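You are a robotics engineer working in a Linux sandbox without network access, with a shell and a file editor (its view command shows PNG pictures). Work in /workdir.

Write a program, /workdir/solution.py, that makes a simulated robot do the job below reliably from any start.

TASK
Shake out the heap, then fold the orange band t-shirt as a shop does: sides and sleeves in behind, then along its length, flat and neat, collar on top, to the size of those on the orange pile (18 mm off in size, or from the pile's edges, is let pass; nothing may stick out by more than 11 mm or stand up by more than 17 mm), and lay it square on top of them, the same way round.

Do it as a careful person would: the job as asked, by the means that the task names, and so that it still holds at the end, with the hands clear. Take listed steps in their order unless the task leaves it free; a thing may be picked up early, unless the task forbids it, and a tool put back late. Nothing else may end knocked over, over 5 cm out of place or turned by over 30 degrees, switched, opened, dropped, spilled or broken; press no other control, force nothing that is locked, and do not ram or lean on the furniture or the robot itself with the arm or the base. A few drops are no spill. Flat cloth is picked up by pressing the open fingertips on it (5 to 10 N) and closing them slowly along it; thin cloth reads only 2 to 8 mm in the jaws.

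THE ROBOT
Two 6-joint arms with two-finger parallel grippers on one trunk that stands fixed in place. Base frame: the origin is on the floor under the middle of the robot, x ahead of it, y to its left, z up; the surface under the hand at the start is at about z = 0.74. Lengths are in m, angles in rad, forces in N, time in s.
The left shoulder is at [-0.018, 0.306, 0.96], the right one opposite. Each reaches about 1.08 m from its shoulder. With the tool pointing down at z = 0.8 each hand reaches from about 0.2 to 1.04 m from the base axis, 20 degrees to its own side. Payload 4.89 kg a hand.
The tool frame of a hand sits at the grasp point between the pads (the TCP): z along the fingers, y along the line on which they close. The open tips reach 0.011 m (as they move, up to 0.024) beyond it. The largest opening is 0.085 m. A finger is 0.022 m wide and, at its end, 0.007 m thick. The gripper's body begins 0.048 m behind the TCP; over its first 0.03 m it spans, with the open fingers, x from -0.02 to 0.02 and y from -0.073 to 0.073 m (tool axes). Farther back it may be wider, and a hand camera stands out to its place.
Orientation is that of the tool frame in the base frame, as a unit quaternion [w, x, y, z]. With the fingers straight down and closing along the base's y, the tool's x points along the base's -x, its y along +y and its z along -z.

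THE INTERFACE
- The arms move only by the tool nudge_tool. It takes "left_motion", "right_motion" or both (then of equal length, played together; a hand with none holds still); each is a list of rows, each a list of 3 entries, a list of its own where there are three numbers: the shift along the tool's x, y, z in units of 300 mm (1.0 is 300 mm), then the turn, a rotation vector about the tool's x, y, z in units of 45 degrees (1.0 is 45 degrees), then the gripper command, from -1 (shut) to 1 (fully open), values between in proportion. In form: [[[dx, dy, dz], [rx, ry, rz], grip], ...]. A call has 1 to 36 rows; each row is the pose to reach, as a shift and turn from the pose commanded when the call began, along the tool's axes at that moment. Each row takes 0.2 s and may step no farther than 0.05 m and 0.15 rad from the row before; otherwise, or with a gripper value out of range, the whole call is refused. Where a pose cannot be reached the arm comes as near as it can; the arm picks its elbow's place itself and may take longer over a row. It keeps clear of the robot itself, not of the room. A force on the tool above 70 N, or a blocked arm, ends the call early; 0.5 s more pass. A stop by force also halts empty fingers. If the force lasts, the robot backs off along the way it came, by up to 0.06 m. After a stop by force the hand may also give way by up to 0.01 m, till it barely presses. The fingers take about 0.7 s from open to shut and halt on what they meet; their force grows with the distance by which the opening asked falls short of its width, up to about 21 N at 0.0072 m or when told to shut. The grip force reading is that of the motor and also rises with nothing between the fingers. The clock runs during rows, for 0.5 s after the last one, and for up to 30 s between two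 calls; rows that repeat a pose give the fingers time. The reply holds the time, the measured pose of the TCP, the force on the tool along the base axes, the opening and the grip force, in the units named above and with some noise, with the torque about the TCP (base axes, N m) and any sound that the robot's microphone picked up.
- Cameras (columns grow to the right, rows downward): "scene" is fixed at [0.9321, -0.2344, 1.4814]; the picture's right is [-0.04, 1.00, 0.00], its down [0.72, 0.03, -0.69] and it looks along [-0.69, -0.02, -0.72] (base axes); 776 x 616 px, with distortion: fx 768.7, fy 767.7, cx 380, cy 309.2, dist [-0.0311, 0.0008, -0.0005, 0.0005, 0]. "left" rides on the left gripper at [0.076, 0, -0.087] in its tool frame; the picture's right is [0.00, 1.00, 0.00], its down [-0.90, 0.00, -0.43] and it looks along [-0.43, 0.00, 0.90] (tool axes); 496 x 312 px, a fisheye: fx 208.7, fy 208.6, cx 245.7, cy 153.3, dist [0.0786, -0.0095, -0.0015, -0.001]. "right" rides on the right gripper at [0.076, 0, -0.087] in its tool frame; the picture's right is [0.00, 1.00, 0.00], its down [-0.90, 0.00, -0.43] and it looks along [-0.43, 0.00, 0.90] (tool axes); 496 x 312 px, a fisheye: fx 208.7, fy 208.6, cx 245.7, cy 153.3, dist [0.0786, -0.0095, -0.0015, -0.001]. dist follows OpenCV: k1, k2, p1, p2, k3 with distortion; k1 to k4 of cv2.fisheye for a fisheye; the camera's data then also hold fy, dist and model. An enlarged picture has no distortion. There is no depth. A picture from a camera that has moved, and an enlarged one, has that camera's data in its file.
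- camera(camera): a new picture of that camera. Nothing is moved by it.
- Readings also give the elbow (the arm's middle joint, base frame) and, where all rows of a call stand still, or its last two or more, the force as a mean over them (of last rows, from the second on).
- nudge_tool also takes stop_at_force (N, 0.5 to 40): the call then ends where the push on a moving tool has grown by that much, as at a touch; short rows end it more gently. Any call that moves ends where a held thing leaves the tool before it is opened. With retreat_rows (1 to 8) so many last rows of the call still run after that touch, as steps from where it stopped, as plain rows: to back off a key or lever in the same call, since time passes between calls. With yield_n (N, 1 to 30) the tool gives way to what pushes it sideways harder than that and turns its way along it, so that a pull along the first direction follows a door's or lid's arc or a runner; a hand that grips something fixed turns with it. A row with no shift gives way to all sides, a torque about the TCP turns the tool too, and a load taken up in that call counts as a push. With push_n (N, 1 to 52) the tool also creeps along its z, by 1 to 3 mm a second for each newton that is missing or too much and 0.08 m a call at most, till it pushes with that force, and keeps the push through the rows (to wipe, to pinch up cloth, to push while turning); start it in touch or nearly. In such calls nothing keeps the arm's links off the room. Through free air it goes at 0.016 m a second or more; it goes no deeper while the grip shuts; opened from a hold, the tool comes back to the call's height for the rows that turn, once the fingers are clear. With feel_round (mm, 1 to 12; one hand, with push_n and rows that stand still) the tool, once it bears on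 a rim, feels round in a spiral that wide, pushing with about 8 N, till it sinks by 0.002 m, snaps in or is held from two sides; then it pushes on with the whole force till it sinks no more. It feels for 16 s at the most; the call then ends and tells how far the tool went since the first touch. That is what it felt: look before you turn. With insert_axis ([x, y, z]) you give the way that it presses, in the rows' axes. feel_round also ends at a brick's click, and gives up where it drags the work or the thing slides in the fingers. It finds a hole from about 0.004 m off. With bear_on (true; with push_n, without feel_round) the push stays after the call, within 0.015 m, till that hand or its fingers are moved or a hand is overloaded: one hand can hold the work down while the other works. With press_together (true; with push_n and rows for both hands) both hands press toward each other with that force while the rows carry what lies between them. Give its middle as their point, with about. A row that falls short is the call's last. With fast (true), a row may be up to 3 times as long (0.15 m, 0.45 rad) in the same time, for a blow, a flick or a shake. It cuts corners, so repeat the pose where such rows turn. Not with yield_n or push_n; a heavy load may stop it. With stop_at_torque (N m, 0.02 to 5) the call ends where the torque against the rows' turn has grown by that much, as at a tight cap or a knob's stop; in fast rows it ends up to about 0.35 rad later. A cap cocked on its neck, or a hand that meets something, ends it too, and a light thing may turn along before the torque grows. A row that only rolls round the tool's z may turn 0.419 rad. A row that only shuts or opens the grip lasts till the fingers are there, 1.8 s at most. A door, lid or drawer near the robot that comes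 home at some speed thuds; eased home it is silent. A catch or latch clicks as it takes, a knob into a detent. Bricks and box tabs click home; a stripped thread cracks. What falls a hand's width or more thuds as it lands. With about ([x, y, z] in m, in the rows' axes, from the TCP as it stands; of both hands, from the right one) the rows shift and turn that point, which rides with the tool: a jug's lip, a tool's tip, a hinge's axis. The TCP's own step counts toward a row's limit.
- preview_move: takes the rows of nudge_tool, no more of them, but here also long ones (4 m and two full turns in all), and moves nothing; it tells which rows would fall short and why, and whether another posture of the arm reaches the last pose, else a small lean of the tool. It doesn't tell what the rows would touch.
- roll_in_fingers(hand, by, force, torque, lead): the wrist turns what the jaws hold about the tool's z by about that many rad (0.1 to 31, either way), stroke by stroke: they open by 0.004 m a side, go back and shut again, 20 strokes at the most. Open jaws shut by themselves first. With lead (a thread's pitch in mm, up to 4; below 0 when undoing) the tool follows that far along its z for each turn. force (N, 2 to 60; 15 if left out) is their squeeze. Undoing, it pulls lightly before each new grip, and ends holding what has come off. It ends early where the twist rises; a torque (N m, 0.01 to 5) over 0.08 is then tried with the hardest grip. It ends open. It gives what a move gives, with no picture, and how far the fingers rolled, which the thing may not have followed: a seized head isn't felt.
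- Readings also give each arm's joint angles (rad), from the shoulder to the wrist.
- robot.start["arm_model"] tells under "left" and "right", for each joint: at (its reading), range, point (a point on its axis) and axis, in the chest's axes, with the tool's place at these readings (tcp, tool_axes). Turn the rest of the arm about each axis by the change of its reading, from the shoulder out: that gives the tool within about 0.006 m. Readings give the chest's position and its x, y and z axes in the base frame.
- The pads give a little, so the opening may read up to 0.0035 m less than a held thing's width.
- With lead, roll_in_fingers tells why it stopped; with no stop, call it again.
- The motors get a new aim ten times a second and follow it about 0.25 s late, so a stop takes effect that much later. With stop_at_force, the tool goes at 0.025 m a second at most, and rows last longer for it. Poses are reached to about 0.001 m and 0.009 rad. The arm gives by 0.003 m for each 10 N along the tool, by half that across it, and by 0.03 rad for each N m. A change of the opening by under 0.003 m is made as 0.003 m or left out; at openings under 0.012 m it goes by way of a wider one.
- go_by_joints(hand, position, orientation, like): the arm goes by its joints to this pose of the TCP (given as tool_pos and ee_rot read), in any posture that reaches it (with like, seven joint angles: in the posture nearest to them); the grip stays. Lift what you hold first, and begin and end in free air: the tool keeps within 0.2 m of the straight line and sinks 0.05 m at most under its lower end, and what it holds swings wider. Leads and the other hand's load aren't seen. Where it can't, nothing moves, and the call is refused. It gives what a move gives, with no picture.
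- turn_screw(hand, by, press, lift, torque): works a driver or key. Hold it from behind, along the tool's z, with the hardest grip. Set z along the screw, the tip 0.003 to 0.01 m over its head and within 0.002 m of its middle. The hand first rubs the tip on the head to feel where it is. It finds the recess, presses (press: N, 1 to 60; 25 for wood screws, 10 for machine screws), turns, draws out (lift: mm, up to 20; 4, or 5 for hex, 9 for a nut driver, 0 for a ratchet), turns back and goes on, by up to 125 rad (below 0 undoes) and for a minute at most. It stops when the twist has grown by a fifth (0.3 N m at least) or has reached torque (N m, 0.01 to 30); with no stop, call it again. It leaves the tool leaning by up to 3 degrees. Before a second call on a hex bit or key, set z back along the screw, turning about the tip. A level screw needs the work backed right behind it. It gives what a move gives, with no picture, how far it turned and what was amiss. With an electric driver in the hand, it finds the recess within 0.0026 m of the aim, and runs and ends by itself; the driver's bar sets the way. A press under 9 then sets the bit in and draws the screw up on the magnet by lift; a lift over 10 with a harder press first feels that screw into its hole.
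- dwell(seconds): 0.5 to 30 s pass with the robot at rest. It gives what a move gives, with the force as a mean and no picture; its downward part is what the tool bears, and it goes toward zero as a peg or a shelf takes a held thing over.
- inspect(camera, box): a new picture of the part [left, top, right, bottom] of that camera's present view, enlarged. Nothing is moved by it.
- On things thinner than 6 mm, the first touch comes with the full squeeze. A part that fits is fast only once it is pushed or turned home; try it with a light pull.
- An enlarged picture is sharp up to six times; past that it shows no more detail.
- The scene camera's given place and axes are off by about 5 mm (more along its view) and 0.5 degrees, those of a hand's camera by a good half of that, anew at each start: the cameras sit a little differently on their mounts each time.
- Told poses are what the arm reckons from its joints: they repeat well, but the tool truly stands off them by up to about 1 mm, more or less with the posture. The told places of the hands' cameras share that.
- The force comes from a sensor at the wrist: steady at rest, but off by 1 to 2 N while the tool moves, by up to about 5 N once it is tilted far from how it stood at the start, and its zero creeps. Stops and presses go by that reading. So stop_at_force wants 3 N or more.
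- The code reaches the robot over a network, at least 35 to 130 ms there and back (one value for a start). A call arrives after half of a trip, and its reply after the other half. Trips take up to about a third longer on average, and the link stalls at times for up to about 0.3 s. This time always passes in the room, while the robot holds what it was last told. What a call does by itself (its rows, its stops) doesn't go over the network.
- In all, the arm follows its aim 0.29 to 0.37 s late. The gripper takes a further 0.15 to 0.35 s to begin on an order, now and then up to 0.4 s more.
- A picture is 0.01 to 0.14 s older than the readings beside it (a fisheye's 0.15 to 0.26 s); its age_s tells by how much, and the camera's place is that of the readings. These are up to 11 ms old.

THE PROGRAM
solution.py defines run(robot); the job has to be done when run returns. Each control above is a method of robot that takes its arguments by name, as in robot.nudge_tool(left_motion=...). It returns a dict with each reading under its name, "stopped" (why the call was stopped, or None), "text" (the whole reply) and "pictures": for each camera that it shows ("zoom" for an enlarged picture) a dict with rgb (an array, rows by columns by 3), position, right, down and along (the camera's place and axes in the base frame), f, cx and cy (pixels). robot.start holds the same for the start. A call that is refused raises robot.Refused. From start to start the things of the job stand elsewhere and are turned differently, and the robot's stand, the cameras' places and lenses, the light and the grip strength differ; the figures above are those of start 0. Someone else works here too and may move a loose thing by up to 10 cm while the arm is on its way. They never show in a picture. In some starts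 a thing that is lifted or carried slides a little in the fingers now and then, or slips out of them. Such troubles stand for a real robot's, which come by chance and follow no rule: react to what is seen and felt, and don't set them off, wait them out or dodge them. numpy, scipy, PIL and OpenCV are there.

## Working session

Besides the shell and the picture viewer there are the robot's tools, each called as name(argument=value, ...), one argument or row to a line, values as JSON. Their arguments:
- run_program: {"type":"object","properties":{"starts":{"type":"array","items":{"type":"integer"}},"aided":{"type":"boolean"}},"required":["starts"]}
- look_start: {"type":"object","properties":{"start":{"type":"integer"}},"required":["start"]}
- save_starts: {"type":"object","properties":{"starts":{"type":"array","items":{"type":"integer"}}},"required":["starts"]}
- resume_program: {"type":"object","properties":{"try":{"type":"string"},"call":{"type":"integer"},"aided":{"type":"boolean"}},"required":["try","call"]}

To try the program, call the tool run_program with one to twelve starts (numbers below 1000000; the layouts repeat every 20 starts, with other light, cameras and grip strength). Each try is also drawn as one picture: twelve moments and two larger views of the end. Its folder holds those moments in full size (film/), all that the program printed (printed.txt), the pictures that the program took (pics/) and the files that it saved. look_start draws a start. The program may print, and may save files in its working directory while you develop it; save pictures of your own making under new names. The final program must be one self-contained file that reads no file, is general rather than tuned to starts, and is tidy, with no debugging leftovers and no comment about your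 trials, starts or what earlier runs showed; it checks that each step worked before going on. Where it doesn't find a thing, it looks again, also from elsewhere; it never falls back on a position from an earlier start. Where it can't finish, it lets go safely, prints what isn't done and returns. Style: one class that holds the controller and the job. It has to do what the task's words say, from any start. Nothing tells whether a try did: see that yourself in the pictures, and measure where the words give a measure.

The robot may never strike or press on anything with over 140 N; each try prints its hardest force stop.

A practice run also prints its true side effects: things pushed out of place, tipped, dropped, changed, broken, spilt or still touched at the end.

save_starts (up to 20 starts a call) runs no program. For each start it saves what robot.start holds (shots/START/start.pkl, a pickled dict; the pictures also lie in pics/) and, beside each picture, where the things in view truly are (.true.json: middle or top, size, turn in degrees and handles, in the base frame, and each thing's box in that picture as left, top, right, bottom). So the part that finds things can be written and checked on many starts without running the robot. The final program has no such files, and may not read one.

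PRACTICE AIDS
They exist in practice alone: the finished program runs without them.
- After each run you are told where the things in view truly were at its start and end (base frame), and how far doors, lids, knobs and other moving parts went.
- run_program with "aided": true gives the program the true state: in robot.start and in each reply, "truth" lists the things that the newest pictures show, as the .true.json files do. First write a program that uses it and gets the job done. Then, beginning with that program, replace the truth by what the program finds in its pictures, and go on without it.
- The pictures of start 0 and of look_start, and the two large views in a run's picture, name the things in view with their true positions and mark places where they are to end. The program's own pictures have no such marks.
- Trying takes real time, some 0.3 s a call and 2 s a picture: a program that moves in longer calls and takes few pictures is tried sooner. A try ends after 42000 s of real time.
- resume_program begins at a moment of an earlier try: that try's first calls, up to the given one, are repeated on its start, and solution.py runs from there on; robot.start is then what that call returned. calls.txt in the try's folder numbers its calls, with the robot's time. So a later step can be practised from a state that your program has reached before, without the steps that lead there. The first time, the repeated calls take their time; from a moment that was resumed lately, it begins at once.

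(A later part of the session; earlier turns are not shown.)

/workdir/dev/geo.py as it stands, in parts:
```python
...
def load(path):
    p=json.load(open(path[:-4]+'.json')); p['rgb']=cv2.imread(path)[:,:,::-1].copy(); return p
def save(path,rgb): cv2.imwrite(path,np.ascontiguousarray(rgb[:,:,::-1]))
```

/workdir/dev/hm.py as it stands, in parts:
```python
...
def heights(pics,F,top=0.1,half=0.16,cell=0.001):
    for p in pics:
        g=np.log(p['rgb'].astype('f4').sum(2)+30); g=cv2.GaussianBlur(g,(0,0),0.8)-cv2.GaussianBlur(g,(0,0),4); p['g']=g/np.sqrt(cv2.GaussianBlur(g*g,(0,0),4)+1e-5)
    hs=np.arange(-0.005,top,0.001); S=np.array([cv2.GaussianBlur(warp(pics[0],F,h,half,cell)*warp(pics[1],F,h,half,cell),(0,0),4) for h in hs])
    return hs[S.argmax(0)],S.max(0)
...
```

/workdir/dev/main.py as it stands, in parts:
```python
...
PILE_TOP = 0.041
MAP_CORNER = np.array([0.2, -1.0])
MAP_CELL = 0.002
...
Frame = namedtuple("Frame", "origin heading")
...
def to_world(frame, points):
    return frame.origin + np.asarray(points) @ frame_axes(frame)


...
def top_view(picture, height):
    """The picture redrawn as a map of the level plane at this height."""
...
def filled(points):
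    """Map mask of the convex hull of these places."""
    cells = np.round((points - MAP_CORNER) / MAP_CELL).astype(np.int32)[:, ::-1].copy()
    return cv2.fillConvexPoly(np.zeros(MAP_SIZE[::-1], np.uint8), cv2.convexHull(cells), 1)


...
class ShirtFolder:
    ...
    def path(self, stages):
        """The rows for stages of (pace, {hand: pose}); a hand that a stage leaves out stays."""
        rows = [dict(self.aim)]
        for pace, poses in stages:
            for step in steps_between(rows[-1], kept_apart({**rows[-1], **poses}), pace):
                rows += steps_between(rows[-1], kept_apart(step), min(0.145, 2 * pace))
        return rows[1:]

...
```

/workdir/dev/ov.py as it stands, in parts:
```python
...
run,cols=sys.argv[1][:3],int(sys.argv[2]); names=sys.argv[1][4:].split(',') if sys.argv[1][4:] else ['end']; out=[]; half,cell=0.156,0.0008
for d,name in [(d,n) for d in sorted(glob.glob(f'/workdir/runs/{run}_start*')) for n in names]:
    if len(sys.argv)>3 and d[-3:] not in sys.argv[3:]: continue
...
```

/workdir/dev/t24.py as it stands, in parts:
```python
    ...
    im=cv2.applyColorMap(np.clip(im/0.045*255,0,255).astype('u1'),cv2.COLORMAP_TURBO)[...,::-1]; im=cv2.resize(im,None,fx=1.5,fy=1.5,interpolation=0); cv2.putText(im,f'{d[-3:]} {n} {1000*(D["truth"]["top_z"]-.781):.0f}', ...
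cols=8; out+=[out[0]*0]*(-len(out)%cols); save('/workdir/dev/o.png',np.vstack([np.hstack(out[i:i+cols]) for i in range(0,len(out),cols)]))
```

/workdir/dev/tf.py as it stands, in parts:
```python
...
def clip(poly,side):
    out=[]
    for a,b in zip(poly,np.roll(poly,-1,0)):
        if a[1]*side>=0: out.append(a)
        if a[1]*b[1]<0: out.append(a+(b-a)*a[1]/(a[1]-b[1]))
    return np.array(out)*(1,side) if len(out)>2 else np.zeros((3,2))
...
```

```bash
cd /workdir; sed -n 800,1194p dev/main.py
```

```text
        if not all(self.holds(hand) for hand in hands):
            raise Setback("the shirt slipped from the fingers")

    # ------------------------------------------------------------ shaking out

    def shake_by_tip(self):
        """Lifts the shirt by one tip, shakes it and draws it out in a line, its lowest tip last."""
        tips = corners_of(self.shirt)
        if self.last_held:
            tips.sort(key=lambda tip: -length(tip.place - self.last_held).min())
        else:
            tips.insert(0, loose_end(self.shirt))
        for tip in tips:
            for hand in ("right", "left"):
                grabs = plan_grabs({hand: tip}, places(self.clutter))
                if self.can_pinch(grabs):
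                    spot = self.pinch(grabs)[hand]
                    return self.shake_and_draw_out(hand, spot)
        raise Setback("no tip of the shirt is within reach")

    def shake_and_draw_out(self, hand, spot):
        start, end = np.array({"right": ((0.67, -0.02), (0.83, -0.61)), "left": ((0.45, -0.38), (0.88, -0.04))}[hand])
        top = np.array([0.6, -0.26])
        yaw = nearest_angle(heading_of(self.aim[hand].axes[:, 1]) - 90, swing_to(hand, top))

        def stage(pace, place, height):
            return pace, {hand: hand_pose(hand, place, height, yaw)}

        height = self.tip(hand)[1]
        shakes = [stage(0.14, top + (0.05, 0), 0.58), stage(0.14, top - (0.05, 0), 0.62)] * 2
        self.move(stage(GENTLE, spot, height + 0.028), stage(QUICK, (top + spot) / 2, max(0.35, height)),
                  stage(QUICK, top, 0.62), *shakes, stage(STEADY, top, 0.62))
        self.still_holding([hand])
        self.move(stage(STEADY, start, 0.61), stage(BRISK, 0.4 * start + 0.6 * end, 0.2), stage(STEADY, end, 0.02))
        self.let_go()

    def take_two(self, ways_round, to_heading, way=None):
        """Pinches the first of these pairs of tips (left, right) that the arms can take, if any."""
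        for pair in ways_round:
            heading = nearest_angle(heading_of(pair[0].place - pair[1].place), 90)
            if abs(heading - 90) < 115:
                grabs = plan_grabs(dict(zip(SIGN, pair)), places(self.clutter), to_heading - heading, way)
                if self.can_pinch(grabs):
                    return self.pinch_pair(grabs)
        return None

    def hang(self, held, over, height, to_heading, most):
        """Lifts what both hands hold till it hangs free, turning their line, and pulls it taut. Gives its span."""
        middle, heading, span = held
        parts = np.linspace(0, 1, 4 + int(abs(to_heading - heading) / 60))[1:]
        self.move((GENTLE, self.pair(middle, 0.03, heading, span)),
                  *[(BRISK, self.pair(middle + part * (over - middle), height * part ** 0.6,
                                      heading + part * (to_heading - heading), span)) for part in parts])
        self.still_holding(SIGN)
        self.move((0.01, self.pair(over, height, to_heading, max(most, span + 0.01))), stop_at_force=3)
        self.still_holding(SIGN)
        return length(self.tip("left")[0] - self.tip("right")[0]) - 0.008

    def lay_away(self, span):
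        """Shakes what hangs from both hands and lays it out by drawing it away from the robot."""
        def stage(pace, x, height):
            return pace, self.pair(np.array([x, -0.28]), height, 75, span)

        drop = 0.35 if span > 0.47 else 0.46
        self.move(stage(QUICK, 0.53, 0.48), stage(QUICK, 0.43, 0.5), stage(STEADY, 0.36, 0.5),
                  stage(0.07, max(0.36, 0.75 - drop), drop + 0.01), stage(0.07, 0.76, 0.05), stage(GENTLE, 0.82, 0.008))
        self.still_holding(SIGN)
        self.let_go()

    def lay_by_tips(self, tips):
        """Stretches the shirt between two tips and lays it down again; tells whether it could."""
        pair = sorted(tips, key=lambda tip: -tip.place @ direction(75))
        held = self.take_two([pair, pair[::-1]], 75)
        if held:
            self.lay_away(self.hang(held, np.array([0.47, -0.28]), 0.5, 75, 0.6))
        return bool(held)

    def working_frame(self):
        """Where the shirt is folded: the collar to the right, clear of the pile."""
        tree = cKDTree(self.pile_rim)
        frames = [Frame(np.array([x, -0.02]), -90.0) for x in np.arange(0.67, 0.705, 0.01)]
        return max(frames, key=lambda frame: min(0.04, tree.query(to_world(frame, outline()))[0].min()))

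    def lay_by_hem(self, tips, turn_over):
        """Hangs the shirt from its hem corners and lays it out at the working place; tells whether it could."""
        square = heading_of(tips[0].place - tips[1].place) + 90
        way = direction(nearest_angle(square, heading_of(tips[0].outward + tips[1].outward), 180))
        pair = tips if (direction(square) @ way < 0) != turn_over else tips[::-1]
        held = self.take_two([pair, pair[::-1]], 180, way)
        if not held:
            return False
        x, y = self.working_frame().origin - (0, 0.02)
        span = self.hang(held, np.array([x - 0.03, -0.22]), 0.52, 130, 0.42)
        if not 0.26 < span < 0.38:
            self.lay_away(span)
            return True

        # The left tool lies down to pass under the right arm, whose tool leans outward to lift its elbow.
        def stage(pace, place, height, left, right):
            return pace, self.pair(np.array([x, place]), height, 180, span, (0, -right), (-left, right / 2))

        far = max(-0.52, SHOULDER["left"][1] - np.sqrt(1.03 ** 2 - (x - span / 2 - SHOULDER["left"][0]) ** 2))
        self.move((BRISK, self.pair(np.array([x - 0.015, -0.2]), 0.51, 155, span, (0, -10), (-10, 0))),
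                  stage(BRISK, -0.2, 0.5, 40, 30), stage(0.05, far, 0.485, 80, 36), stage(0.05, -0.3, 0.25, 45, 20),
                  stage(0.05, y - 0.06, 0.045, 8, 4), stage(GENTLE, y, 0.006, 0, 0))
        self.still_holding(SIGN)
        self.let_go({hand: direction(90) for hand in SIGN}, 0.008)
        return True

    def regrip(self):
        """Takes the shirt by the best two tips that lie open: hem, sleeves, or else the farthest apart."""
        tips = corners_of(self.shirt)
        shape = draped_shirt(self.shirt, self.last_held) if len(self.last_held) == 2 else None
        if self.frame:
            shape = to_world(self.frame, SHIRT)
        if shape is not None:
            hem = nearest_tips(tips, shape[[0, -1]], 0.05)
            if hem and 0.24 < length(hem[0].place - hem[1].place) < 0.38 and self.lay_by_hem(
                    hem, bool(self.frame) and face_up(self.shirt, self.frame)):
                return True
            sleeves = nearest_tips(tips, shape[[3, -4]], 0.11)
            if sleeves and length(sleeves[0].place - sleeves[1].place) > 0.43 and self.lay_by_tips(sleeves):
                return True
        if len(self.last_held) == 2 and area(self.shirt) < 0.08:
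            return False
        pairs = [(a, b) for i, a in enumerate(tips) for b in tips[:i] if length(a.place - b.place) > 0.4
                 and not all(any(length(tip.place - spot) < 0.09 for spot in self.last_held) for tip in (a, b))]
        pairs.sort(key=lambda pair: -length(pair[0].place - pair[1].place))
        return any(self.lay_by_tips(pair) for pair in pairs[:3])

    def lies_ready(self, leeway):
        if not self.frame or face_up(self.shirt, self.frame):
            return False
        astray = length(to_local(self.working_frame(), to_world(self.frame, SHIRT)) - SHIRT).max()
        return astray < 0.07 and np.all(flaws(self.shirt, self.frame) < leeway * FLAT_ENOUGH)

    def spread_out(self):
        """Regrips the shirt till it lies flat and face down at the working place."""
        regrips = 0
        for _ in range(20):
            self.frame = find_hem(self.shirt) if area(self.shirt) > 0.09 else None
            if self.lies_ready(1 + 0.12 * max(0, regrips - 3)):
                return
            if regrips < 7 and self.regrip():
                regrips += 1
            else:
                self.shake_by_tip()
                regrips = 0
            self.survey()
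        raise Setback("the shirt did not come to lie flat")

    # ------------------------------------------------------------ folding

    def fold_side(self, side, folded):
        """Folds one side with its sleeve onto the back, where the sides named in `folded` lie already."""
        self.frame, _ = fit(outline(folded), self.shirt.rim, self.frame)
        crease = to_world(self.frame, SIDE_FOLD * (side, 1))
        outward = direction(heading_of(crease[1] - crease[0]) + side * 90)
        edges = edge_at(self.shirt, self.frame, (side, 0), 0.018), sleeve_tip(self.shirt, self.frame, side)
        grabs = {hand: grab_at(hand, edge, outward, 0.024) for hand, edge in zip(SIGN, edges)}
        held = self.pinch(grabs)
        sag = sleeve_sag(self.shirt, self.frame, side)
        held["right"] = held["right"] + sag
        parts = np.linspace(0, 1, 12)[int(length(sag) < 0.01):]
        self.move(*page_turn(grabs, held, crease[0], outward, {"left": 0.011, "right": 0.015 + 0.003 * len(folded)},
                             dict.fromkeys(SIGN, (5, 15, 30)), parts, 0.006))
        self.still_holding(SIGN)
        self.let_go({hand: -outward for hand in SIGN}, 0.02)
        self.survey(0.006)
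        self.check_sides(folded + (side,))

    def check_sides(self, folded):
        model = outline(folded)
        self.frame, off = fit(model, self.shirt.rim, self.frame)
        crooked = max(abs(side * to_local(self.frame, edge_at(self.shirt, self.frame, (side, 0), v))[0] - half_width(v))
                      for side in folded for v in np.arange(0.03, 0.42, 0.03))
        self.require(crooked < 0.014, "a side fold is not straight")
        self.require(off[model[:, 1] > 0.455].max() < 0.027, "the collar does not lie flat")

    def corner_grabs(self, frame, grips, step, turn):
        """Pinches of the near end of the frame by its two corners: (skew, inset, depth, lean) for each."""
        grabs = {}
        for hand, sign in SIGN.items():
            skew, inset, depth, lean = grips[hand]
            end = to_local(frame, edge_at(self.shirt, frame, (0, -1), -sign * (0.105 - inset)))[1]
            side = to_local(frame, edge_at(self.shirt, frame, (-sign, 0), end + 0.03))[0]
            heading = frame.heading - sign * (90 + skew)
            anchor, bite = to_world(frame, (side + sign * inset, end + depth)), depth / np.sin(np.radians(skew))
            grabs[hand] = grab_at(hand, anchor + bite * direction(heading), direction(heading), bite,
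                                  lean * direction(heading - sign * 90), step, turn - sign * 2 * (90 - skew))
        return grabs

    def follow_collar(self, hem):
        """Where the collar of the strip has got to, now that its hem was drawn to this place."""
        local = to_local(self.frame, self.shirt.rim)
        upper, frame = local[local[:, 1] > 0.33], self.frame._replace(origin=hem)
        seen = cloth_patches(self.map_of(to_world(frame, (0, 0.38)), 0.2, 0.005))
        if seen:
            found, off = fit(upper, np.vstack([patch.rim for patch in seen]), frame)
            if np.percentile(off, 70) < 0.005:
                frame = found
        return to_world(frame, (0, upper[:, 1].max()))

    def fold_length(self):
        """Draws the strip toward the left hand by its hem and folds that over the collar."""
        self.frame, _ = fit(outline((1, -1)), self.shirt.rim, self.frame)
        grabs, back = self.corner_grabs(self.frame, HEM_GRIPS, 0.006, 0), -direction(self.frame.heading)

        # There is room for the right hand only once the left one has leaned aside.
        held = self.pinch({"left": grabs["left"]})
        grabs["left"] = grabs["left"]._replace(lean=22 * direction(self.frame.heading + 90))
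        self.move((STEADY, {"left": held_pose("left", grabs["left"], held["left"], 0.003, np.eye(3), 15)}))
        held.update(self.pinch({"right": grabs["right"]}))

        def turning(shift, line, outward, parts):
            return page_turn(grabs, {hand: spot + shift * back for hand, spot in held.items()}, line, outward,
                             dict.fromkeys(SIGN, 0.012), {"left": (22, 25, 20), "right": (15, 15, 20)}, parts, 0.016)

        hem, parts = self.frame.origin + PULL * back, np.linspace(0, 1, 15)
        self.move(*turning(0.015, hem, back, [0]), *turning(PULL, hem - 0.245 * back, back, parts[:8]))
        self.still_holding(SIGN)
        collar = self.follow_collar(hem)
        outward = unit(hem - collar)
        self.move(*turning(PULL, (collar + hem) / 2 - FOLD_ROLL * outward, outward, parts[8:]))
        self.still_holding(SIGN)
        self.let_go({hand: -outward for hand in SIGN}, 0.01)
        self.survey(0.012)
        self.frame, size = fit_box(self.shirt.rim, heading_of(-outward))
        self.require(np.abs(size - (0.202, 0.233 + FOLD_ROLL)).max() < 0.02, "the folded shirt is not the size of the pile")

    # ------------------------------------------------------------ stacking

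    def stack(self):
        """Lifts the shirt by its fold and lays it over, collar up, on the pile."""
        self.find_pile()
        frame, size = fit_box(self.shirt.rim, self.frame.heading)
        back, spin = -direction(frame.heading), nearest_angle(self.pile.heading - frame.heading - 180, 0)

        # At a far pile the left hand takes the fold nearer to its corner.
        skew, inset, depth, lean = FOLD_GRIPS["left"]
        last_spot = to_world(self.pile, (size[0] / 2 - 0.005 - inset, -0.108))
        too_far = max(0, length(last_spot - SHOULDER["left"][:2]) - LEFT_REACH)
        grips = {**FOLD_GRIPS, "left": (skew, inset - min(too_far, 0.012), depth, lean)}
        grabs = self.corner_grabs(frame, grips, 0.007, spin)
        self.hover(VIEWPOINTS[0], 0.3)
        held = self.pinch(grabs, least=0.004)
        self.carried = True

        middle = (held["left"] + held["right"]) / 2
        u, v = to_local(frame, middle)
        goal = to_world(self.pile, (np.clip(too_far - 0.012, 0, 0.01) - u, v + size[1] / 2 - 0.12))
        drop, low, laid = size[1] / 2 - v, PILE_TOP + 0.003, yawed(spin) @ leaned(180 * back)

        def stage(spot, height, turn, *leans):
            arms = {hand: turn @ (*(held[hand] - middle), 0) for hand in SIGN}
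            return GENTLE, {hand: held_pose(hand, grabs[hand], spot + arm[:2], height + arm[2], turn, lean)
                            for (hand, arm), lean in zip(arms.items(), leans)}

        def laying(slant, ahead, height, steepness):
            """The shirt rises from the pile along a line that is slanted to bring the left hand within reach."""
            way, aside = direction(self.pile.heading + slant), direction(self.pile.heading + slant - 90)
            turn = leaned(np.interp(steepness, (30, 80), (0, SAG * slant)) * aside) @ leaned(-steepness * way) @ laid
            return stage(goal + ahead * way, low + height, turn, 62 if steepness > 30 else 50, 25)

        for slant in range(30):
            hanging = drop * np.cos(np.radians(slant)) + size[0] / 2 * np.sin(np.radians(slant))
            ahead = hanging - 0.012 - 0.0006 * slant
            if stretch("left", laying(slant, ahead, hanging + 0.03, 80)[1]["left"]) < MOST_STRETCH:
                break
        start, over = middle - 0.8 * drop * back, goal + ahead * direction(self.pile.heading + slant)
        self.move(stage(middle - 0.01 * back, 0.025, leaned(15 * back), 25, 18),
                  stage(middle - 0.3 * drop * back, 0.55 * drop, leaned(65 * back), 30, 15),
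                  stage(start, drop + 0.02, leaned(90 * back), 30, 12),
                  *[stage(start + part * (over - start), low + hanging + 0.035,
                          yawed(part * (spin + slant)) @ leaned(90 * back), *leans)
                    for part, *leans in ((0.25, 30, 12), (0.5, 40, 15), (0.75, 55, 35))],
                  laying(slant, ahead, hanging + 0.03, 80))
        self.still_holding(SIGN)
        self.move(laying(slant, ahead - 0.008, hanging - 0.005, 80), laying(slant, 0.46 * ahead, 0.55 * hanging, 60),
                  laying(slant, 0.12 * hanging, 0.2 * hanging, 30), laying(slant, 0, 0, 0))
        self.still_holding(SIGN)
        self.let_go({hand: (laid @ (*grab.outward, 0))[:2] for hand, grab in grabs.items()}, 0.008)

    def look_at_stack(self):
        self.shirt = self.look_down(self.pile.origin, 0.05)
        self.require(self.shirt, "the pile is out of sight")

    def over_pile(self, pace, spot, height, gap=WIDE_OPEN):
        """A stage with the right hand's open fingers at this spot and height on the pile."""
        return pace, {"right": hand_pose("right", to_world(self.pile, spot), PILE_TOP + height, self.pile.heading, gap=gap)}

    def slide_square(self):
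        """Where the shirt hangs over one side of the pile, slides it back under two fingertips."""
        self.look_at_stack()
        left, right, _, _ = overhang(self.shirt, self.pile, self.pile_size)
        if abs(left - right) > 0.01:
            u, v = to_local(self.pile, self.shirt.rim).T
            u, half = u * np.sign(left - right), np.clip(0.33 * (left - right), -0.01, 0.01)
            v = np.clip(v[u > u.max() - 0.005].mean(), -0.05, 0.05)
            self.move(*[self.over_pile(pace, (u, v), height) for pace, u, height in (
                (QUICK, half, 0.07), (QUICK, half, 0.07), (GENTLE, half, 0.014), (GENTLE, half, 0.011),
                (0.005, -half, 0.011), (GENTLE, -half, 0.011), (GENTLE, -half, 0.07))])

    def pat(self, spots, gap, level=0.008):
        """Presses the shirt down at these spots of the pile. The repeated rows keep the fingers from dragging."""
        self.move(self.over_pile(QUICK, spots[0], 0.09, gap),
                  *[self.over_pile(BRISK, spot, height, gap) for spot in spots
                    for height in (0.06, 0.06, level + 0.006, level, level, 0.06, 0.06)])

    def find_bumps(self):
        """How far the shirt on the pile stands up at most, and its highest spots."""
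        pictures = []
        for shift in (0.035, -0.035):
            self.hover(self.pile.origin + (CAMERA_PLACE[0] + shift, shift), 0.28)
            self.reading = self.robot.dwell(seconds=0.5)
            pictures.append(self.picture(self.pile.origin, 0.18, 0.06))
        inside = filled(to_world(self.pile, [(u, v) for u in (0.096, -0.096) for v in (0.11, -0.11)])) > 0
        rise, local, spots = relief(pictures, inside), to_local(self.pile, places(inside)), []
        most = rise.max()
        while len(spots) < 4 and rise.max() > 0.6 * most > 0:
            spots.append(np.clip(local[rise == rise.max()][0], (-0.072, -0.1), (0.072, 0.09)))
            rise[length(local - local[rise.argmax()]) < 0.035] = 0
        return most, spots

    def smooth(self):
        """Squares the shirt with the pile and pats it flat, from its fold to its collar."""
        spots = [(u, -0.102) for u in (0.012, -0.012, -0.04, 0.04)]
        spots += [(u, v) for v, both in ((-0.065, (0.036, -0.012)), (-0.025, (-0.036, 0.012)),
                                         (0.015, (0.036, -0.012)), (0.055, (-0.036, 0.012))) for u in both]
        self.slide_square()
        self.pat(spots, WIDE_OPEN)
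        self.slide_square()
        for _ in range(3):
            self.stands_up, spots = self.find_bumps()
            if self.stands_up < 0.009:
                break
            self.pat(spots, 0.025)
        else:
            self.stands_up, _ = self.find_bumps()

    def faults(self):
        """What is wrong with the shirt on the pile, in words."""
        self.look_at_stack()
        off = overhang(self.shirt, self.pile, self.pile_size).max()
        out = overhang(self.shirt, *fit_box(self.shirt.rim, self.pile.heading)).max()
        checks = {f"it passes the pile's edge by {1000 * off:.0f} mm": off > OFF_PILE,
                  f"a part sticks out by {1000 * out:.0f} mm": out > STICKS_OUT,
                  f"a part stands up by {1000 * self.stands_up:.0f} mm": self.stands_up > STANDS_UP,
                  "its print is not on top": len(self.shirt.printed) < 200}
        return [words for words, wrong in checks.items() if wrong]

    def take_off_pile(self):
        """Picks the shirt off the pile by its chest and draws it out on the table."""
        grab = grab_at("right", to_world(self.pile, (0.017, 0.03)), direction(self.pile.heading + 90), 0.034)
        self.shake_and_draw_out("right", self.pinch({"right": grab}, PILE_TOP + 0.008)["right"])

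    # ------------------------------------------------------------ the job

    def put_down(self):
        """Gets the shirt back onto the table from wherever a step broke off."""
        holding = [hand for hand in SIGN if self.holds(hand)]
        if not holding or max(self.tip(hand)[1] for hand in holding) < 0.04:
            return self.let_go()
        keep, other = ("right", "left") if "right" in holding else ("left", "right")
        pose = self.aim[other]._replace(gap=WIDE_OPEN)
        self.move((STEADY, {other: pose}), (STEADY, {other: pose._replace(place=pose.place + (0, 0, 0.05))}),
                  (QUICK, {other: hand_pose(other, (0.5, 0.3 if other == "left" else -0.72), 0.35, 0, gap=WIDE_OPEN)}))
        self.shake_and_draw_out(keep, self.tip(keep)[0])

    def run(self):
        self.find_pile()
        self.align_camera()
        self.survey()
        steps = [self.spread_out, lambda: self.fold_side(1, ()), lambda: self.fold_side(-1, (1,)),
                 self.fold_length, self.stack, self.smooth]
        done, troubles, trouble = 0, 0, None
        while done < len(steps) and troubles < 12:
            try:
                if trouble:
                    self.put_down()
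                    self.survey()
                trouble = None
                steps[done]()
                done += 1
            except Setback as setback:
                print("Setback:", setback)
                trouble, troubles = setback, troubles + 1
                if not isinstance(setback, Missed):
                    done = 0
        if done < len(steps):
            print("The shirt is not folded on the pile.")


def run(robot):
    ShirtFolder(robot).run()
```

```bash
cd /workdir; cat dev/wrap.py; cat dev/mock.py; cat dev/v1.py; cat dev/mk.sh; cat dev/t25.py; cat dev/t21.py
```

```text
# ======================= dev wrapper
import os, sys, json, pickle
sys.path.insert(0, '/workdir/dev')
from geo import save
class Tap:
    def __init__(s, r, d): s.r, s.d, s.start, s.Refused, s.n, s.t0 = r, d, r.start, r.Refused, 0, time.time(); s.truth = {}; s.pile = None; s.t = 0
    def __getattr__(s, name):
        def call(**kw):
            f = sys._getframe(1); who = []
            while f and len(who) < 3:
                if f.f_code.co_name not in ('move', 'wrapped', 'run', '<lambda>', '<genexpr>', '<listcomp>', 'stage'): who.append(f.f_code.co_name)
                f = f.f_back
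            r = getattr(s.r, name)(**kw); s.n += 1; s.t = r.get('time', s.t)
            n = len(kw.get('left_motion') or kw.get('right_motion') or [])
            hs = ' | '.join(f"{h[0]} {np.round(r[h+'_tool_pos'],3).tolist()} F{r[h+'_wrist_force']} w{r[h+'_grip_width']}" for h in SIGN if h + '_motion' in kw and h + '_tool_pos' in r and name == 'nudge_tool').replace(', ', ',')
            s.d.log(f"#{s.n} [{time.time()-s.t0:.0f}] t={s.t:.1f} {name[:4]} {'<'.join(who[:2])}({n})", 'STOP' if r.get('stopped') else '', hs)
            extra = [l for l in r['text'].split('\n') if any(w in l for w in ('short', 'stopped', 'out of reach', 'left the', 'sound', 'heard', 'thud'))]
            if extra: s.d.log('    !', str(extra)[:330])
            for t in r.get('truth', []) or []:
                if 'folded' in t['name'] and t['centre'][2] > 0.762: s.pile = t
                if 'band' in t['name']: s.truth = t
            if name == 'inspect': s.pic = r['pictures']['zoom']
            return r
        return call
class Done(Exception): pass
class Dev(ShirtFolder):
    LIMIT = 215; SPREAD = 135; LENIENT = 105; STRICT = False; CREASE = True; REDO = 0; AGAIN = False; TAPER = None
    def __init__(s, robot):
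        s.f = open('log.txt', 'a'); s.k = int(''.join(c for c in os.getcwd().split('start')[-1].split('_')[0] if c.isdigit()) or 0); s.m = 0; s.act = 'start'
        super().__init__(Tap(robot, s))
    def log(s, *a): print(*a, file=s.f, flush=True)
    def require(s, ok, why):
        if not ok: s.log('    CHECK FAILED', why)
        if s.STRICT or 'not found' in why: super().require(ok, why)
    def picture(s, *a):
        s.im = super().picture(*a); return s.im
    def dump(s, name, patch):
        im = s.im.copy(); px = lambda p: tuple(int(v) for v in ((np.asarray(p[:2]) - MAP_CORNER) / MAP_CELL)[::-1]); T = s.robot.truth
        if patch is not None: cv2.polylines(im, [np.array([px(p) for p in patch.rim], np.int32)], True, (0, 255, 0))
        for i, p in enumerate(T.get('own_corners', []) + ([T['neck']] if 'neck' in T else [])): cv2.putText(im, 'HhSsN'[i], tuple(np.add(px(p), (-5, 5)).tolist()), 0, 0.5, (255, 255, 255), 2)
        cv2.putText(im, f"{s.act} {T.get('top_z', '')}", (250, 410), 0, 0.8, (255, 255, 0), 2); save(f'v_{name}.png', im)
        s.log('    ==', name, s.act, 'pic', s.robot.n, patch and round(area(patch), 4), json.dumps({k: T[k] for k in ('own_corners', 'neck', 'lies_open', 'top_z', 'corners') if k in T}).replace(', ', ','))
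    def survey(s, *a):
        super().survey(*a); s.dump(str(s.m), s.shirt); s.m += 1; F = None
        if s.act in ('lay_by_hem', 'lay_by_tips') and area(s.shirt) > 0.09:
            F = find_hem(s.shirt)
            if F: s.log('    hem', np.round(F.origin, 3), round(F.heading), 'UP' if face_up(s.shirt, F) else 'down', np.round(1000 * flaws(s.shirt, F)).tolist())
        if s.AGAIN:
            if s.robot.t > s.AGAIN: raise Done
            return
        if s.robot.t > s.LIMIT or (s.robot.t > s.SPREAD and s.act not in ('fold_side', 'crease_sides', 'fold_length') and not (s.act == 'lay_by_hem' and F and not face_up(s.shirt, F))): raise Done
        if s.robot.t > s.LENIENT: s.FLAWS = (0.05, 0.15, 0.05)
    def take_as_pile(s, patch):
        ok = super().take_as_pile(patch); t = s.robot.pile
        if ok and t: s.log('    pile', np.round(1000 * to_local(Frame(np.array(t['centre'][:2]), t['yaw'] + 90), s.pile.origin)), round(s.pile.heading - t['yaw'] - 90, 1), np.round(s.pile_size, 3), 'shift', np.round(s.camera_shift, 4))
        return ok
    def put_down(s): s.log('    SETBACK', s.reading['stopped']); s.act = 'put_down'; super().put_down()
    def oblique(s, c, d, name):
        d = unit(d); s.move((QUICK, {'right': hand_pose('right', np.array(c[:2]) - 0.19 * d, 0.11, heading_of(d), 45 * d, WIDE_OPEN)})); s.picture(c[:2], 0.17, c[2]); save(f'v_{name}.png', s.robot.pic['rgb'][::-1, ::-1].copy())
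    def scene(s, c, radius, name):
        from geo import project
        p = s.robot.start['pictures'].get('scene')
        if p is None: return
        u, v = project(p, np.array(c)); k = p['f'] * radius / length(np.array(c) - p['position']); H, W = p['rgb'].shape[:2]
        box = [int(x) for x in (max(u - k, 0), max(v - k, 0), min(u + k, W - 1), min(v + k, H - 1))]
        if box[2] - box[0] > 40 and box[3] - box[1] > 40: s.robot.inspect(camera='scene', box=box); save(f'v_{name}.png', s.robot.pic['rgb'])
    def fingers(s, name):
        for h in SIGN: s.robot.inspect(camera=h, box=[126, 70, 366, 310]); save(f'v_{name}{h[0]}.png', s.robot.pic['rgb'])
    def stereo(s, c, height, name):
        pics = []
        for d in (0.035, -0.035):
            s.hover(np.add(c, (0.076 + d, d)), 0.22 + height); s.robot.dwell(seconds=0.5); s.picture(c, 0.18, height); pics.append({**s.robot.pic, 'position': s.robot.pic['position'] + s.measured('right', 0).axes @ s.camera_shift})
        pickle.dump(dict(c=c, pics=pics, truth=s.robot.truth, pile=s.robot.pile), open(f's_{name}.pkl', 'wb'))
    def local(s, name):
        t = s.robot.pile; T = s.robot.truth
        if t and T:
            F = Frame(np.array(t['centre'][:2]), t['yaw'] + 90); mm = lambda P: str(np.round(1000 * np.c_[to_local(F, np.array(P)[:, :2]), np.array(P)[:, 2] - 0.781]).astype(int).tolist()).replace(', ', ',')
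            s.log('    ' + name, mm(T['corners']), 'top', round(1000 * (T['top_z'] - 0.781)), 'HhN', mm(T['own_corners'][:2] + [T['neck']]), 'pile', t['centre'], t['yaw'])
    def still_holding(s, hands):
        if s.act in ('stack', 'fold_length'):
            s.h = getattr(s, 'h', 0) + 1; n = f'h{s.h}' if s.act == 'stack' else 'f1'; s.h *= s.act == 'stack'; s.fingers(n)
            if s.act == 'stack': s.local('HELD')
        super().still_holding(hands)
    def follow_collar(s, hem):
        c = super().follow_collar(hem); F = s.frame._replace(origin=hem); save('v_arc.png', s.robot.pic['rgb']); T = s.robot.truth
        s.log('    collar', np.round(1000 * to_local(F, c)), 'was', round(1000 * to_local(s.frame, s.shirt.rim)[:, 1].max()), 'true move', T and np.round(1000 * (to_local(F, np.array(T['neck'][:2])) - to_local(s.frame, np.array(s.neck[:2])))), 'call', s.robot.n); return c
    def check_sides(s, folded):
        super().check_sides(folded); model = outline(folded); off = cKDTree(s.shirt.rim).query(to_world(s.frame, model))[0]
        s.log('    sides', [[int(1000 * (side * to_local(s.frame, edge_at(s.shirt, s.frame, (side, 0), v))[0] - half_width(v))) for v in (.03, .12, .24, .33, .39)] for side in folded], 'collar', int(1000 * off[model[:, 1] > 0.455].max()))
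    def crease_sides(s):
        s.act = 'crease_sides'
        if s.CREASE: super().crease_sides()
        else: s.dump('C', s.shirt)
    def result(s, name):
        s.local(name); s.log('    over', name, s.shirt and np.round(1000 * overhang(s.shirt, s.pile, (0.215, 0.244))).tolist()); save(f'v_{name}.png', s.robot.pic['rgb'])
        pickle.dump(dict(pile=tuple(s.pile), rim=s.pile_rim, size=s.pile_size, shirt=tuple(s.shirt) if s.shirt else None, shift=s.camera_shift, pic=s.robot.pic, truth=s.robot.truth, true_pile=s.robot.pile), open(name + '.pkl', 'wb'))
    def slide(s, v, by):
        st = lambda pace, u, h: (pace, {'right': hand_pose('right', to_world(s.pile, (u, v)), PILE_TOP + h, s.pile.heading, gap=WIDE_OPEN)})
        s.move(st(QUICK, -by / 2, 0.06), st(GENTLE, -by / 2, 0.014), st(GENTLE, -by / 2, 0.011), st(0.005, by / 2, 0.011), st(0.005, by / 2, 0.011)); s.move(st(GENTLE, by / 2, 0.06)); s.shirt = s.look_down(s.pile.origin, 0.05)
    def fold_length(s):
        s.neck = s.robot.truth.get('neck')
        s.act = 'fold_length'; super().fold_length(); s.log('    size', np.round(fit_box(s.shirt.rim, s.frame.heading)[1], 3))
    def stack(s):
        s.act = 'stack'
        try: super().stack()
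        except Missed: raise
        except Setback as e: s.log('    FAILED', e); s.hover(s.pile.origin, 0.45); s.picture(s.pile.origin, 0.3, 0.05); save('v_top.png', s.robot.pic['rgb']); raise Done
        s.dump('P', s.shirt); s.result('laid')
    def smooth(s):
        s.act = 'smooth'; super().smooth(); s.dump('Q', s.shirt); s.result('end'); shirt = s.shirt
        s.stereo(s.pile.origin, 0.06, 'end'); s.oblique((*s.pile.origin, 0.05), (0, -1), 'o1'); s.hover(s.pile.origin, 0.3)
        if not s.REDO or s.robot.t > 225: return
        try:
            over = overhang(shirt, s.pile, (0.215, 0.244))
            if over[:2].max() > 0.006: s.tuck_in(1 - 2 * int(np.argmax(over[:2]))); s.result('tucked')
            s.slide(0.04, -0.014); s.result('slid')
            s.AGAIN = s.robot.t + s.REDO; s.act = 'take_off'; s.take_off_pile(); s.survey(); s.spread_out(); s.log('    SPREAD AGAIN')
        except Setback as e: s.log('    FAILED', e)
for name in ('shake_by_tip', 'lay_by_tips', 'lay_by_hem', 'fold_side'):
    def make(name):
        def wrapped(s, *a): s.act = name; return getattr(ShirtFolder, name)(s, *a)
        return wrapped
    setattr(Dev, name, make(name))
def run(robot):
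    d = Dev(robot); v = variant(d, d.k % 100) or {}; d.__dict__.update(v); d.log('cfg', v)
    if d.TAPER: SIDE_FOLD[:, 0] = d.TAPER
    try: d.run()
    except Done: d.log('    TIME UP')
import sys, os, pickle, json, glob, numpy as np, cv2, importlib.util
from scipy.spatial.transform import Rotation as Rot
sys.path.insert(0,'/workdir/dev')
from geo import *; from kin import *
import main as M
class Refused(Exception): pass
def W(o,h,P): return M.to_world(M.Frame(np.array(o),h),P)
SL=np.array([(.172,0),(.174,.27),(.275,.31),(.275,.335),(.1,.35)]); SL=np.vstack([SL,SL[::-1]*(-1,1)])
PR=np.array([(.07,.235),(.07,.3),(-.07,.3),(-.07,.235)])
def states(i,pull):
    o=(0.68,-0.02); up=i%2
    S=[([(0.41,-0.26),(0.49,-0.43),(0.62,-0.39),(0.56,-0.24)],None),([(0.84,-0.63),(0.63,-0.2),(0.68,-0.06),(0.78,-0.2)],None)]
    if i%4==2: S+=[(W((0.84,-0.285),165,[(.285,0),(-.285,0),(-.29,.07),(-.2,.2),(-.02,.36),(.05,.33),(0.02,.2)]),None)]
    S+=[(W((0.501,-0.195),-15,SL),W((0.501,-0.195),-15,PR) if i%3==0 else None)]
    if up: S+=[(W(o,-90,M.SHIRT),W(o,-90,PR))]
    S+=[(W(o,-90,M.SHIRT),None),(W(o,-90,M.outline((1,))),None),(W(o,-90,M.outline((1,-1))),None),(W(np.add(o,(0,pull)),-90,np.clip(M.outline((1,-1))*(1,1.1),(-1,0.25),(1,0.5))),None),(np.zeros((3,2)),None)]
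    return S
class Mock:
    Refused=Refused
    def __init__(s,i,pull):
        s.start=pickle.load(open(f'/workdir/shots/{i}/start.pkl','rb')); s.i=i; s.t=0; s.st={}; s.shape=0; s.S=states(i,pull); s.rec=[]; s.shut=False
        for f in glob.glob(f'/workdir/shots/{i}/pics/*true.json'):
            for t in json.load(open(f))['things']:
                if 'folded' in t['name'] and t['centre'][2]>0.76: s.pile=t
        for h in SIDE:
            w,x,y,z=s.start[h+'_ee_rot']; s.st[h]=[np.array(s.start[h+'_tool_pos']),Rot.from_quat([x,y,z,w]).as_matrix(),1.0]
    def rep(s,text=''):
        r=dict(time=s.t,stopped=None,text=text,pictures={},truth=[s.pile])
        for h,(p,R,g) in s.st.items():
            x,y,z,w=Rot.from_matrix(R).as_quat()
            r.update({h+'_tool_pos':list(p),h+'_ee_rot':[w,x,y,z],h+'_wrist_force':[0,0,0],h+'_grip_width':round(max(0.005,(g+1)*0.0425),4),h+'_finger_force':0})
        return r
    def check(s,ms,fast,long=False):
        txt=''; tr={}
        for h,m in ms.items():
            if m is None: continue
            assert 1<=len(m)<=36; p0,R0,_=s.st[h]; pp,RR=p0,R0; tr[h]=[]
            for i,(d,r,g) in enumerate(m):
                p=p0+R0@np.array(d)*0.3; R=R0@Rot.from_rotvec(np.array(r)*np.pi/4).as_matrix(); k=3 if fast else 1
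                assert long or np.linalg.norm(p-pp)<=0.05*k and Rot.from_matrix(RR.T@R).magnitude()<=0.15*k and -1<=g<=1,(h,i)
                q=ik(h,p,R)
                if q is None or np.any(q[0]<RANGE[:,0]) or np.any(q[0]>RANGE[:,1]): txt+=f'{h} row {i} would fall short {np.round(p,2)} {None if q is None else np.round(q[0],2)};'
                if q is not None:
                    low=min(q[1][n][2]-0.74-0.058 for n in ('w1','w2','w3'))
                    if low<0.008: txt+=f'{h} row {i} short: wrist {low:.3f} over table;'
                pp,RR=p,R; tr[h].append([p,R,g]); n=len(m)
        both=[{h:tr[h][i] if h in tr else s.st[h] for h in SIDE} for i in range(n)]
        cl=[M.clearance({h:M.Pose(*b[h]) for h in SIDE}) for b in both]
        if min(cl)<-0.006: txt+=f'would fall short: clearance {min(cl):.3f} row {np.argmin(cl)}'
        return txt,both
    def preview_move(s,left_motion=None,right_motion=None): return dict(text=s.check(dict(left=left_motion,right=right_motion),0,1)[0])
    def nudge_tool(s,left_motion=None,right_motion=None,fast=False,**kw):
        txt,both=s.check(dict(left=left_motion,right=right_motion),fast)
        if kw.get('stop_at_force'): both=both[:max(1,len(both)//3)]; txt=''
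        s.st=dict(both[-1]); s.t+=len(both)*0.2+0.6; s.rec.append((sys._getframe(3).f_code.co_name+'<'+sys._getframe(4).f_code.co_name,both)); shut=any(v[2]<-0.8 for v in s.st.values())
        if s.shut and not shut: s.shape+=1
        s.shut=shut; r=s.rep(txt); r['stopped']='force' if kw.get('stop_at_force') else None; return r
    def dwell(s,seconds): s.t+=seconds; return s.rep()
    def tex(s,pile):
        im=np.full((550,600,3),(210,165,105),np.uint8); c=lambda P:np.array([[(y+1)/0.002,(x-0.15)/0.002] for x,y in P],np.int32); t=s.pile
        a,b=s.S[min(s.shape,len(s.S)-1)] if not pile else (W(t['centre'][:2],t['yaw']+90,[(.107,.12),(-.107,.12),(-.107,-.12),(.107,-.12)]),W(t['centre'][:2],t['yaw']+90,PR-(0,.33)))
        cv2.fillPoly(im,[c(a)],(190,95,45))
        if b is not None: cv2.fillPoly(im,[c(b)],(230,210,170))
        return im
    def inspect(s,camera,box):
        if camera=='scene': r=s.rep(); r['pictures']['zoom']=s.start['pictures']['scene']; return r
        assert 0<=box[0]<box[2]<=496 and 0<=box[1]<box[3]<=312,box
        p,R,_=s.st[camera]; ax=np.array([[0,1,0],[-0.903,0,-0.43],[-0.43,0,0.903]])@R.T; pos=p+R@[0.076,0,-0.087]
        u,v=(box[0]+box[2])/2-246,(box[1]+box[3])/2-154; r=np.hypot(u,v)+1e-9; t=r/212
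        al=np.array([np.sin(t)*u/r,np.sin(t)*v/r,np.cos(t)])@ax; ri=np.cross(ax[1],al); ri/=np.linalg.norm(ri); dn=np.cross(al,ri)
        f=248/np.tan(max(box[2]-box[0],box[3]-box[1])/2/210); U,V=np.meshgrid(np.arange(496.)-248,np.arange(496.)-248); D=U[...,None]/f*ri+V[...,None]/f*dn+al; ims=[]
        for pile,z in ((0,0.745),(1,0.77)):
            P=pos+R@[0.003,-0.004,0]+D*((z-pos[2])/D[...,2])[...,None]; ims.append(cv2.remap(s.tex(pile),((P[...,1]+1)/0.002).astype('f4'),((P[...,0]-0.15)/0.002).astype('f4'),1))
        rgb=np.where((ims[1][...,1:2]!=165),ims[1],ims[0])
        r=s.rep(); r['pictures']['zoom']=dict(rgb=rgb,position=pos,right=ri,down=dn,along=al,f=f,cx=248,cy=248); return r
def one(k):
    d=f'/tmp/mock/m_start{k}'; os.system(f'rm -rf {d}; mkdir -p {d}'); os.chdir(d)
    sp=importlib.util.spec_from_file_location('sol','/workdir/solution.py'); m=importlib.util.module_from_spec(sp); sp.loader.exec_module(m)
    r=Mock(k%20,m.variant(None,k%100).get('PULL',M.ShirtFolder.PULL)); m.run(r); pickle.dump(r.rec,open('rec.pkl','wb')); L=open('log.txt').readlines()
    print(k,'t',round(r.t,1),''.join({'shake_by_tip':'1','lay_by_tips':'2','lay_by_hem':'H','fold_side':'f','crease_sides':'c','smooth':'s','fold_length':'L','stack':'P'}.get(l.split()[2],'.') for l in L if '==' in l),[' '.join(L[i-1].split()[3:5])+l[7:110].replace('would fall short','').strip() for i,l in enumerate(L) if 'short' in l or 'FAIL' in l],flush=True)
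import multiprocessing as mp
with mp.Pool(4) as p: p.map(one,list(map(int,sys.argv[1:])),1)
def variant(d, k):
    G = lambda l, r: {'left': l, 'right': r}
    EDGE = {'a': G((90, .028, .032, 27), (90, .034, .032, 8)), 'b': G((70, .03, .032, 27), (90, .034, .032, 8))}
    TAPER = {'n': (.086, .097), 'm': (.09, .0985), 'w': (.093, .1)}
    T = {0: 'bmc0', 1: 'amc0', 2: 'an-0', 3: 'bmc2', 6: 'amc2', 7: 'bnc0', 8: 'bm-0', 9: 'anc0', 11: 'bwc2', 12: 'am-2', 13: 'awc0', 17: 'bnc2'}
    e, t, c, r = T.get(k % 20, 'bmc0')
    return dict(EDGE_GRIPS=EDGE[e], TAPER=TAPER[t], CREASE=c == 'c', RUN_IN=-0.005 - 0.007 * int(r), REDO=70, NAME=e + t + c + r)
#!/bin/bash
cd /workdir; cat dev/main.py dev/wrap.py "$@" > solution.py; python3 -m py_compile solution.py; date
import sys,glob,pickle,time; sys.path.insert(0,'/workdir/dev')
from main import *
from geo import save
for d in sorted(glob.glob(f'/workdir/runs/{sys.argv[1]}_start*')):
    try: D=pickle.load(open(d+'/s_end.pkl','rb')); E=pickle.load(open(d+'/end.pkl','rb'))
    except OSError: continue
    F=Frame(*E['pile']); inside=filled(to_world(F,[(u,v) for u in (.096,-.096) for v in (.11,-.11)]))>0; r=relief(D['pics'],inside); S=Patch(*E['shirt'])
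    print(d[-3:],f'rise {1000*r.max():.1f} at',np.round(1000*to_local(F,places(inside))[r.argmax()]),f'T {1000*(D["truth"]["top_z"]-.781):.0f}','off',np.round(1000*overhang(S,F,E['size'])),'out',np.round(1000*overhang(S,*fit_box(S.rim,F.heading))),np.round(E['size'],3),len(S.printed))
import sys,numpy as np,pickle,glob; sys.path.insert(0,'/workdir/dev')
from main import *
import kin
# mock: last pose of the lay and least clearance per step
for k in sys.argv[1:]:
    rec=pickle.load(open(f'/tmp/mock/m_start{k}/rec.pkl','rb')); o=k; worst={}
    for who,both in rec:
        for b in both:
            P={h:Pose(b[h][0],b[h][1],(b[h][2]+1)*0.0425) for h in SIGN}
            if any(w in who for w in('stack','fold_length')): worst[who]=min(worst.get(who,1),kin.clearance(*P['left'][:2],*P['right'][:2]))
        if who=='stack<stack': last=P
    P=last; l,r=(BALLS@arm_joints(h,P[h]) for h in SIGN); D=cdist(l,r)-BALL_RADII-BALL_RADII[:,None]; sp=fingertips(P['left'])[0]
    print(k,np.round(sp,3),round(length(sp-SHOULDER['left'][:2]),3),f"tilt {np.degrees(np.arccos(-P['left'].axes[2,2])):.0f}@{heading_of(P['left'].axes[:,2]):.0f} st {stretch('left',P['left']):.3f} {stretch('right',P['right']):.3f}",round(1000*D.min()),[int(i) for i in np.unravel_index(D.argmin(),D.shape)],{w[:9]:round(1000*v) for w,v in worst.items()})
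```

```bash
cd /workdir; python3 dev/t25.py 016; python3 dev/t25.py 015
cat > dev/t26.py <<'EOF'
import sys,glob,pickle,time; sys.path.insert(0,'/workdir/dev')
from main import *
from geo import save
T=[]
for run in sys.argv[1:]:
  for d in sorted(glob.glob(f'/workdir/runs/{run}_start*')):
    try: D=pickle.load(open(d+'/s_end.pkl','rb')); E=pickle.load(open(d+'/end.pkl','rb'))
    except OSError: continue
    F=Frame(*E['pile']); inside=filled(to_world(F,[(u,v) for u in (.12,-.12) for v in (.135,-.135)]))>0
    first,second=map(grain,D['pics']); heights=PILE_TOP+np.arange(-0.004,0.07,0.0015)
    match=np.array([cv2.GaussianBlur(top_view(first,h)*top_view(second,h),(0,0),3) for h in heights])
    found=(heights[match.argmax(0)]-PILE_TOP); good=match.max(0)
    U,V=np.meshgrid(np.arange(.13,-.13,-.001),np.arange(.145,-.145,-.001)); P=(to_world(F,np.c_[U.ravel(),V.ravel()])-MAP_CORNER)/MAP_CELL
    g=lambda im: cv2.remap(im,P[:,1].reshape(U.shape).astype('f4'),P[:,0].reshape(U.shape).astype('f4'),0)
    a=cv2.applyColorMap(np.clip(g(found.astype('f4'))*255/.05,0,255).astype('u1'),cv2.COLORMAP_JET)[...,::-1].copy(); a[g(good)<0.3]=0; a[(g(good)<0.5)&(g(good)>=0.3)]//=2
    cv2.putText(a,f'{d[-3:]} T{1000*(D["truth"]["top_z"]-.781):.0f}',(5,15),0,.5,(255,255,255),2); cv2.rectangle(a,(34,35),(226,255),(255,255,255),1)
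    T.append(a)
while len(T)%7: T.append(0*T[0])
save('/workdir/dev/o.png',np.vstack([np.hstack(T[i:i+7]) for i in range(0,len(T),7)]))
EOF
python3 dev/t26.py 016 015
```

```text
381 rise 10.5 at [ 78. -30.] T 34 off [ 7.  7. 20.  6.] out [1. 1. 8. 1.] [0.204 0.228] 1645
382 rise 42.0 at [65. 94.] T 37 off [ 5. -2.  8.  8.] out [0. 0. 8. 0.] [0.207 0.231] 1706
383 rise 13.5 at [ 54. -92.] T 39 off [12. -4.  1. 10.] out [1. 1. 4. 2.] [0.208 0.232] 1671
387 rise 9.0 at [-83.  77.] T 34 off [9. 5. 9. 8.] out [1. 4. 5. 1.] [0.206 0.229] 1403
388 rise 9.0 at [ 41. -96.] T 36 off [16. -4.  4. 13.] out [3. 1. 7. 2.] [0.207 0.231] 1714
389 rise 13.5 at [ 79. -97.] T 42 off [18. -2. 11.  4.] out [1. 2. 4. 1.] [0.207 0.231] 1476
391 rise 36.0 at [51.  2.] T 66 off [17.  5. -2.  9.] out [3. 1. 5. 3.] [0.207 0.231] 884
392 rise 9.0 at [-64.  13.] T 33 off [24. -2.  5. 13.] out [ 2.  2. 10.  2.] [0.211 0.235] 1718
393 rise 10.5 at [48. 92.] T 44 off [ 5. 14. 16. -4.] out [1. 2. 7. 2.] [0.208 0.231] 1718
397 rise 24.0 at [ 67. -55.] T 51 off [34. -4.  6.  8.] out [2. 3. 4. 1.] [0.206 0.23 ] 1396
360 rise 10.5 at [-61. -29.] T 34 off [25.  6. 22.  7.] out [3. 0. 8. 0.] [0.205 0.228] 1431
362 rise 15.0 at [-84.  92.] T 33 off [20.  6. 21.  7.] out [3. 3. 6. 1.] [0.206 0.229] 1623
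363 rise 16.5 at [-86.  81.] T 32 off [28. 15. 25.  8.] out [2. 2. 6. 1.] [0.208 0.231] 1769
366 rise 10.5 at [-54.  25.] T 33 off [34. -1. 25.  1.] out [2. 2. 4. 2.] [0.206 0.231] 1790
368 rise 13.5 at [65. 29.] T 37 off [28. -3. 22.  4.] out [4. 3. 7. 1.] [0.205 0.229] 1688
369 rise 13.5 at [ 89. -92.] T 39 off [41. 18. 22.  9.] out [10.  2.  6.  2.] [0.208 0.232] 1479
373 rise 10.5 at [-56. -19.] T 35 off [21. 15. 19.  8.] out [3. 1. 7. 1.] [0.206 0.23 ] 1805
374 rise 10.5 at [-90.  48.] T 33 off [28. 10. 23.  1.] out [8. 4. 9. 1.] [0.205 0.229] 1757
377 rise 16.5 at [-92. -93.] T 34 off [32. 11. 19. 14.] out [3. 3. 6. 1.] [0.204 0.228] 1673
378 rise 16.5 at [ 82. -88.] T 46 off [40.  6. 16.  0.] out [11.  3.  7.  1.] [0.208 0.232] 1616
```

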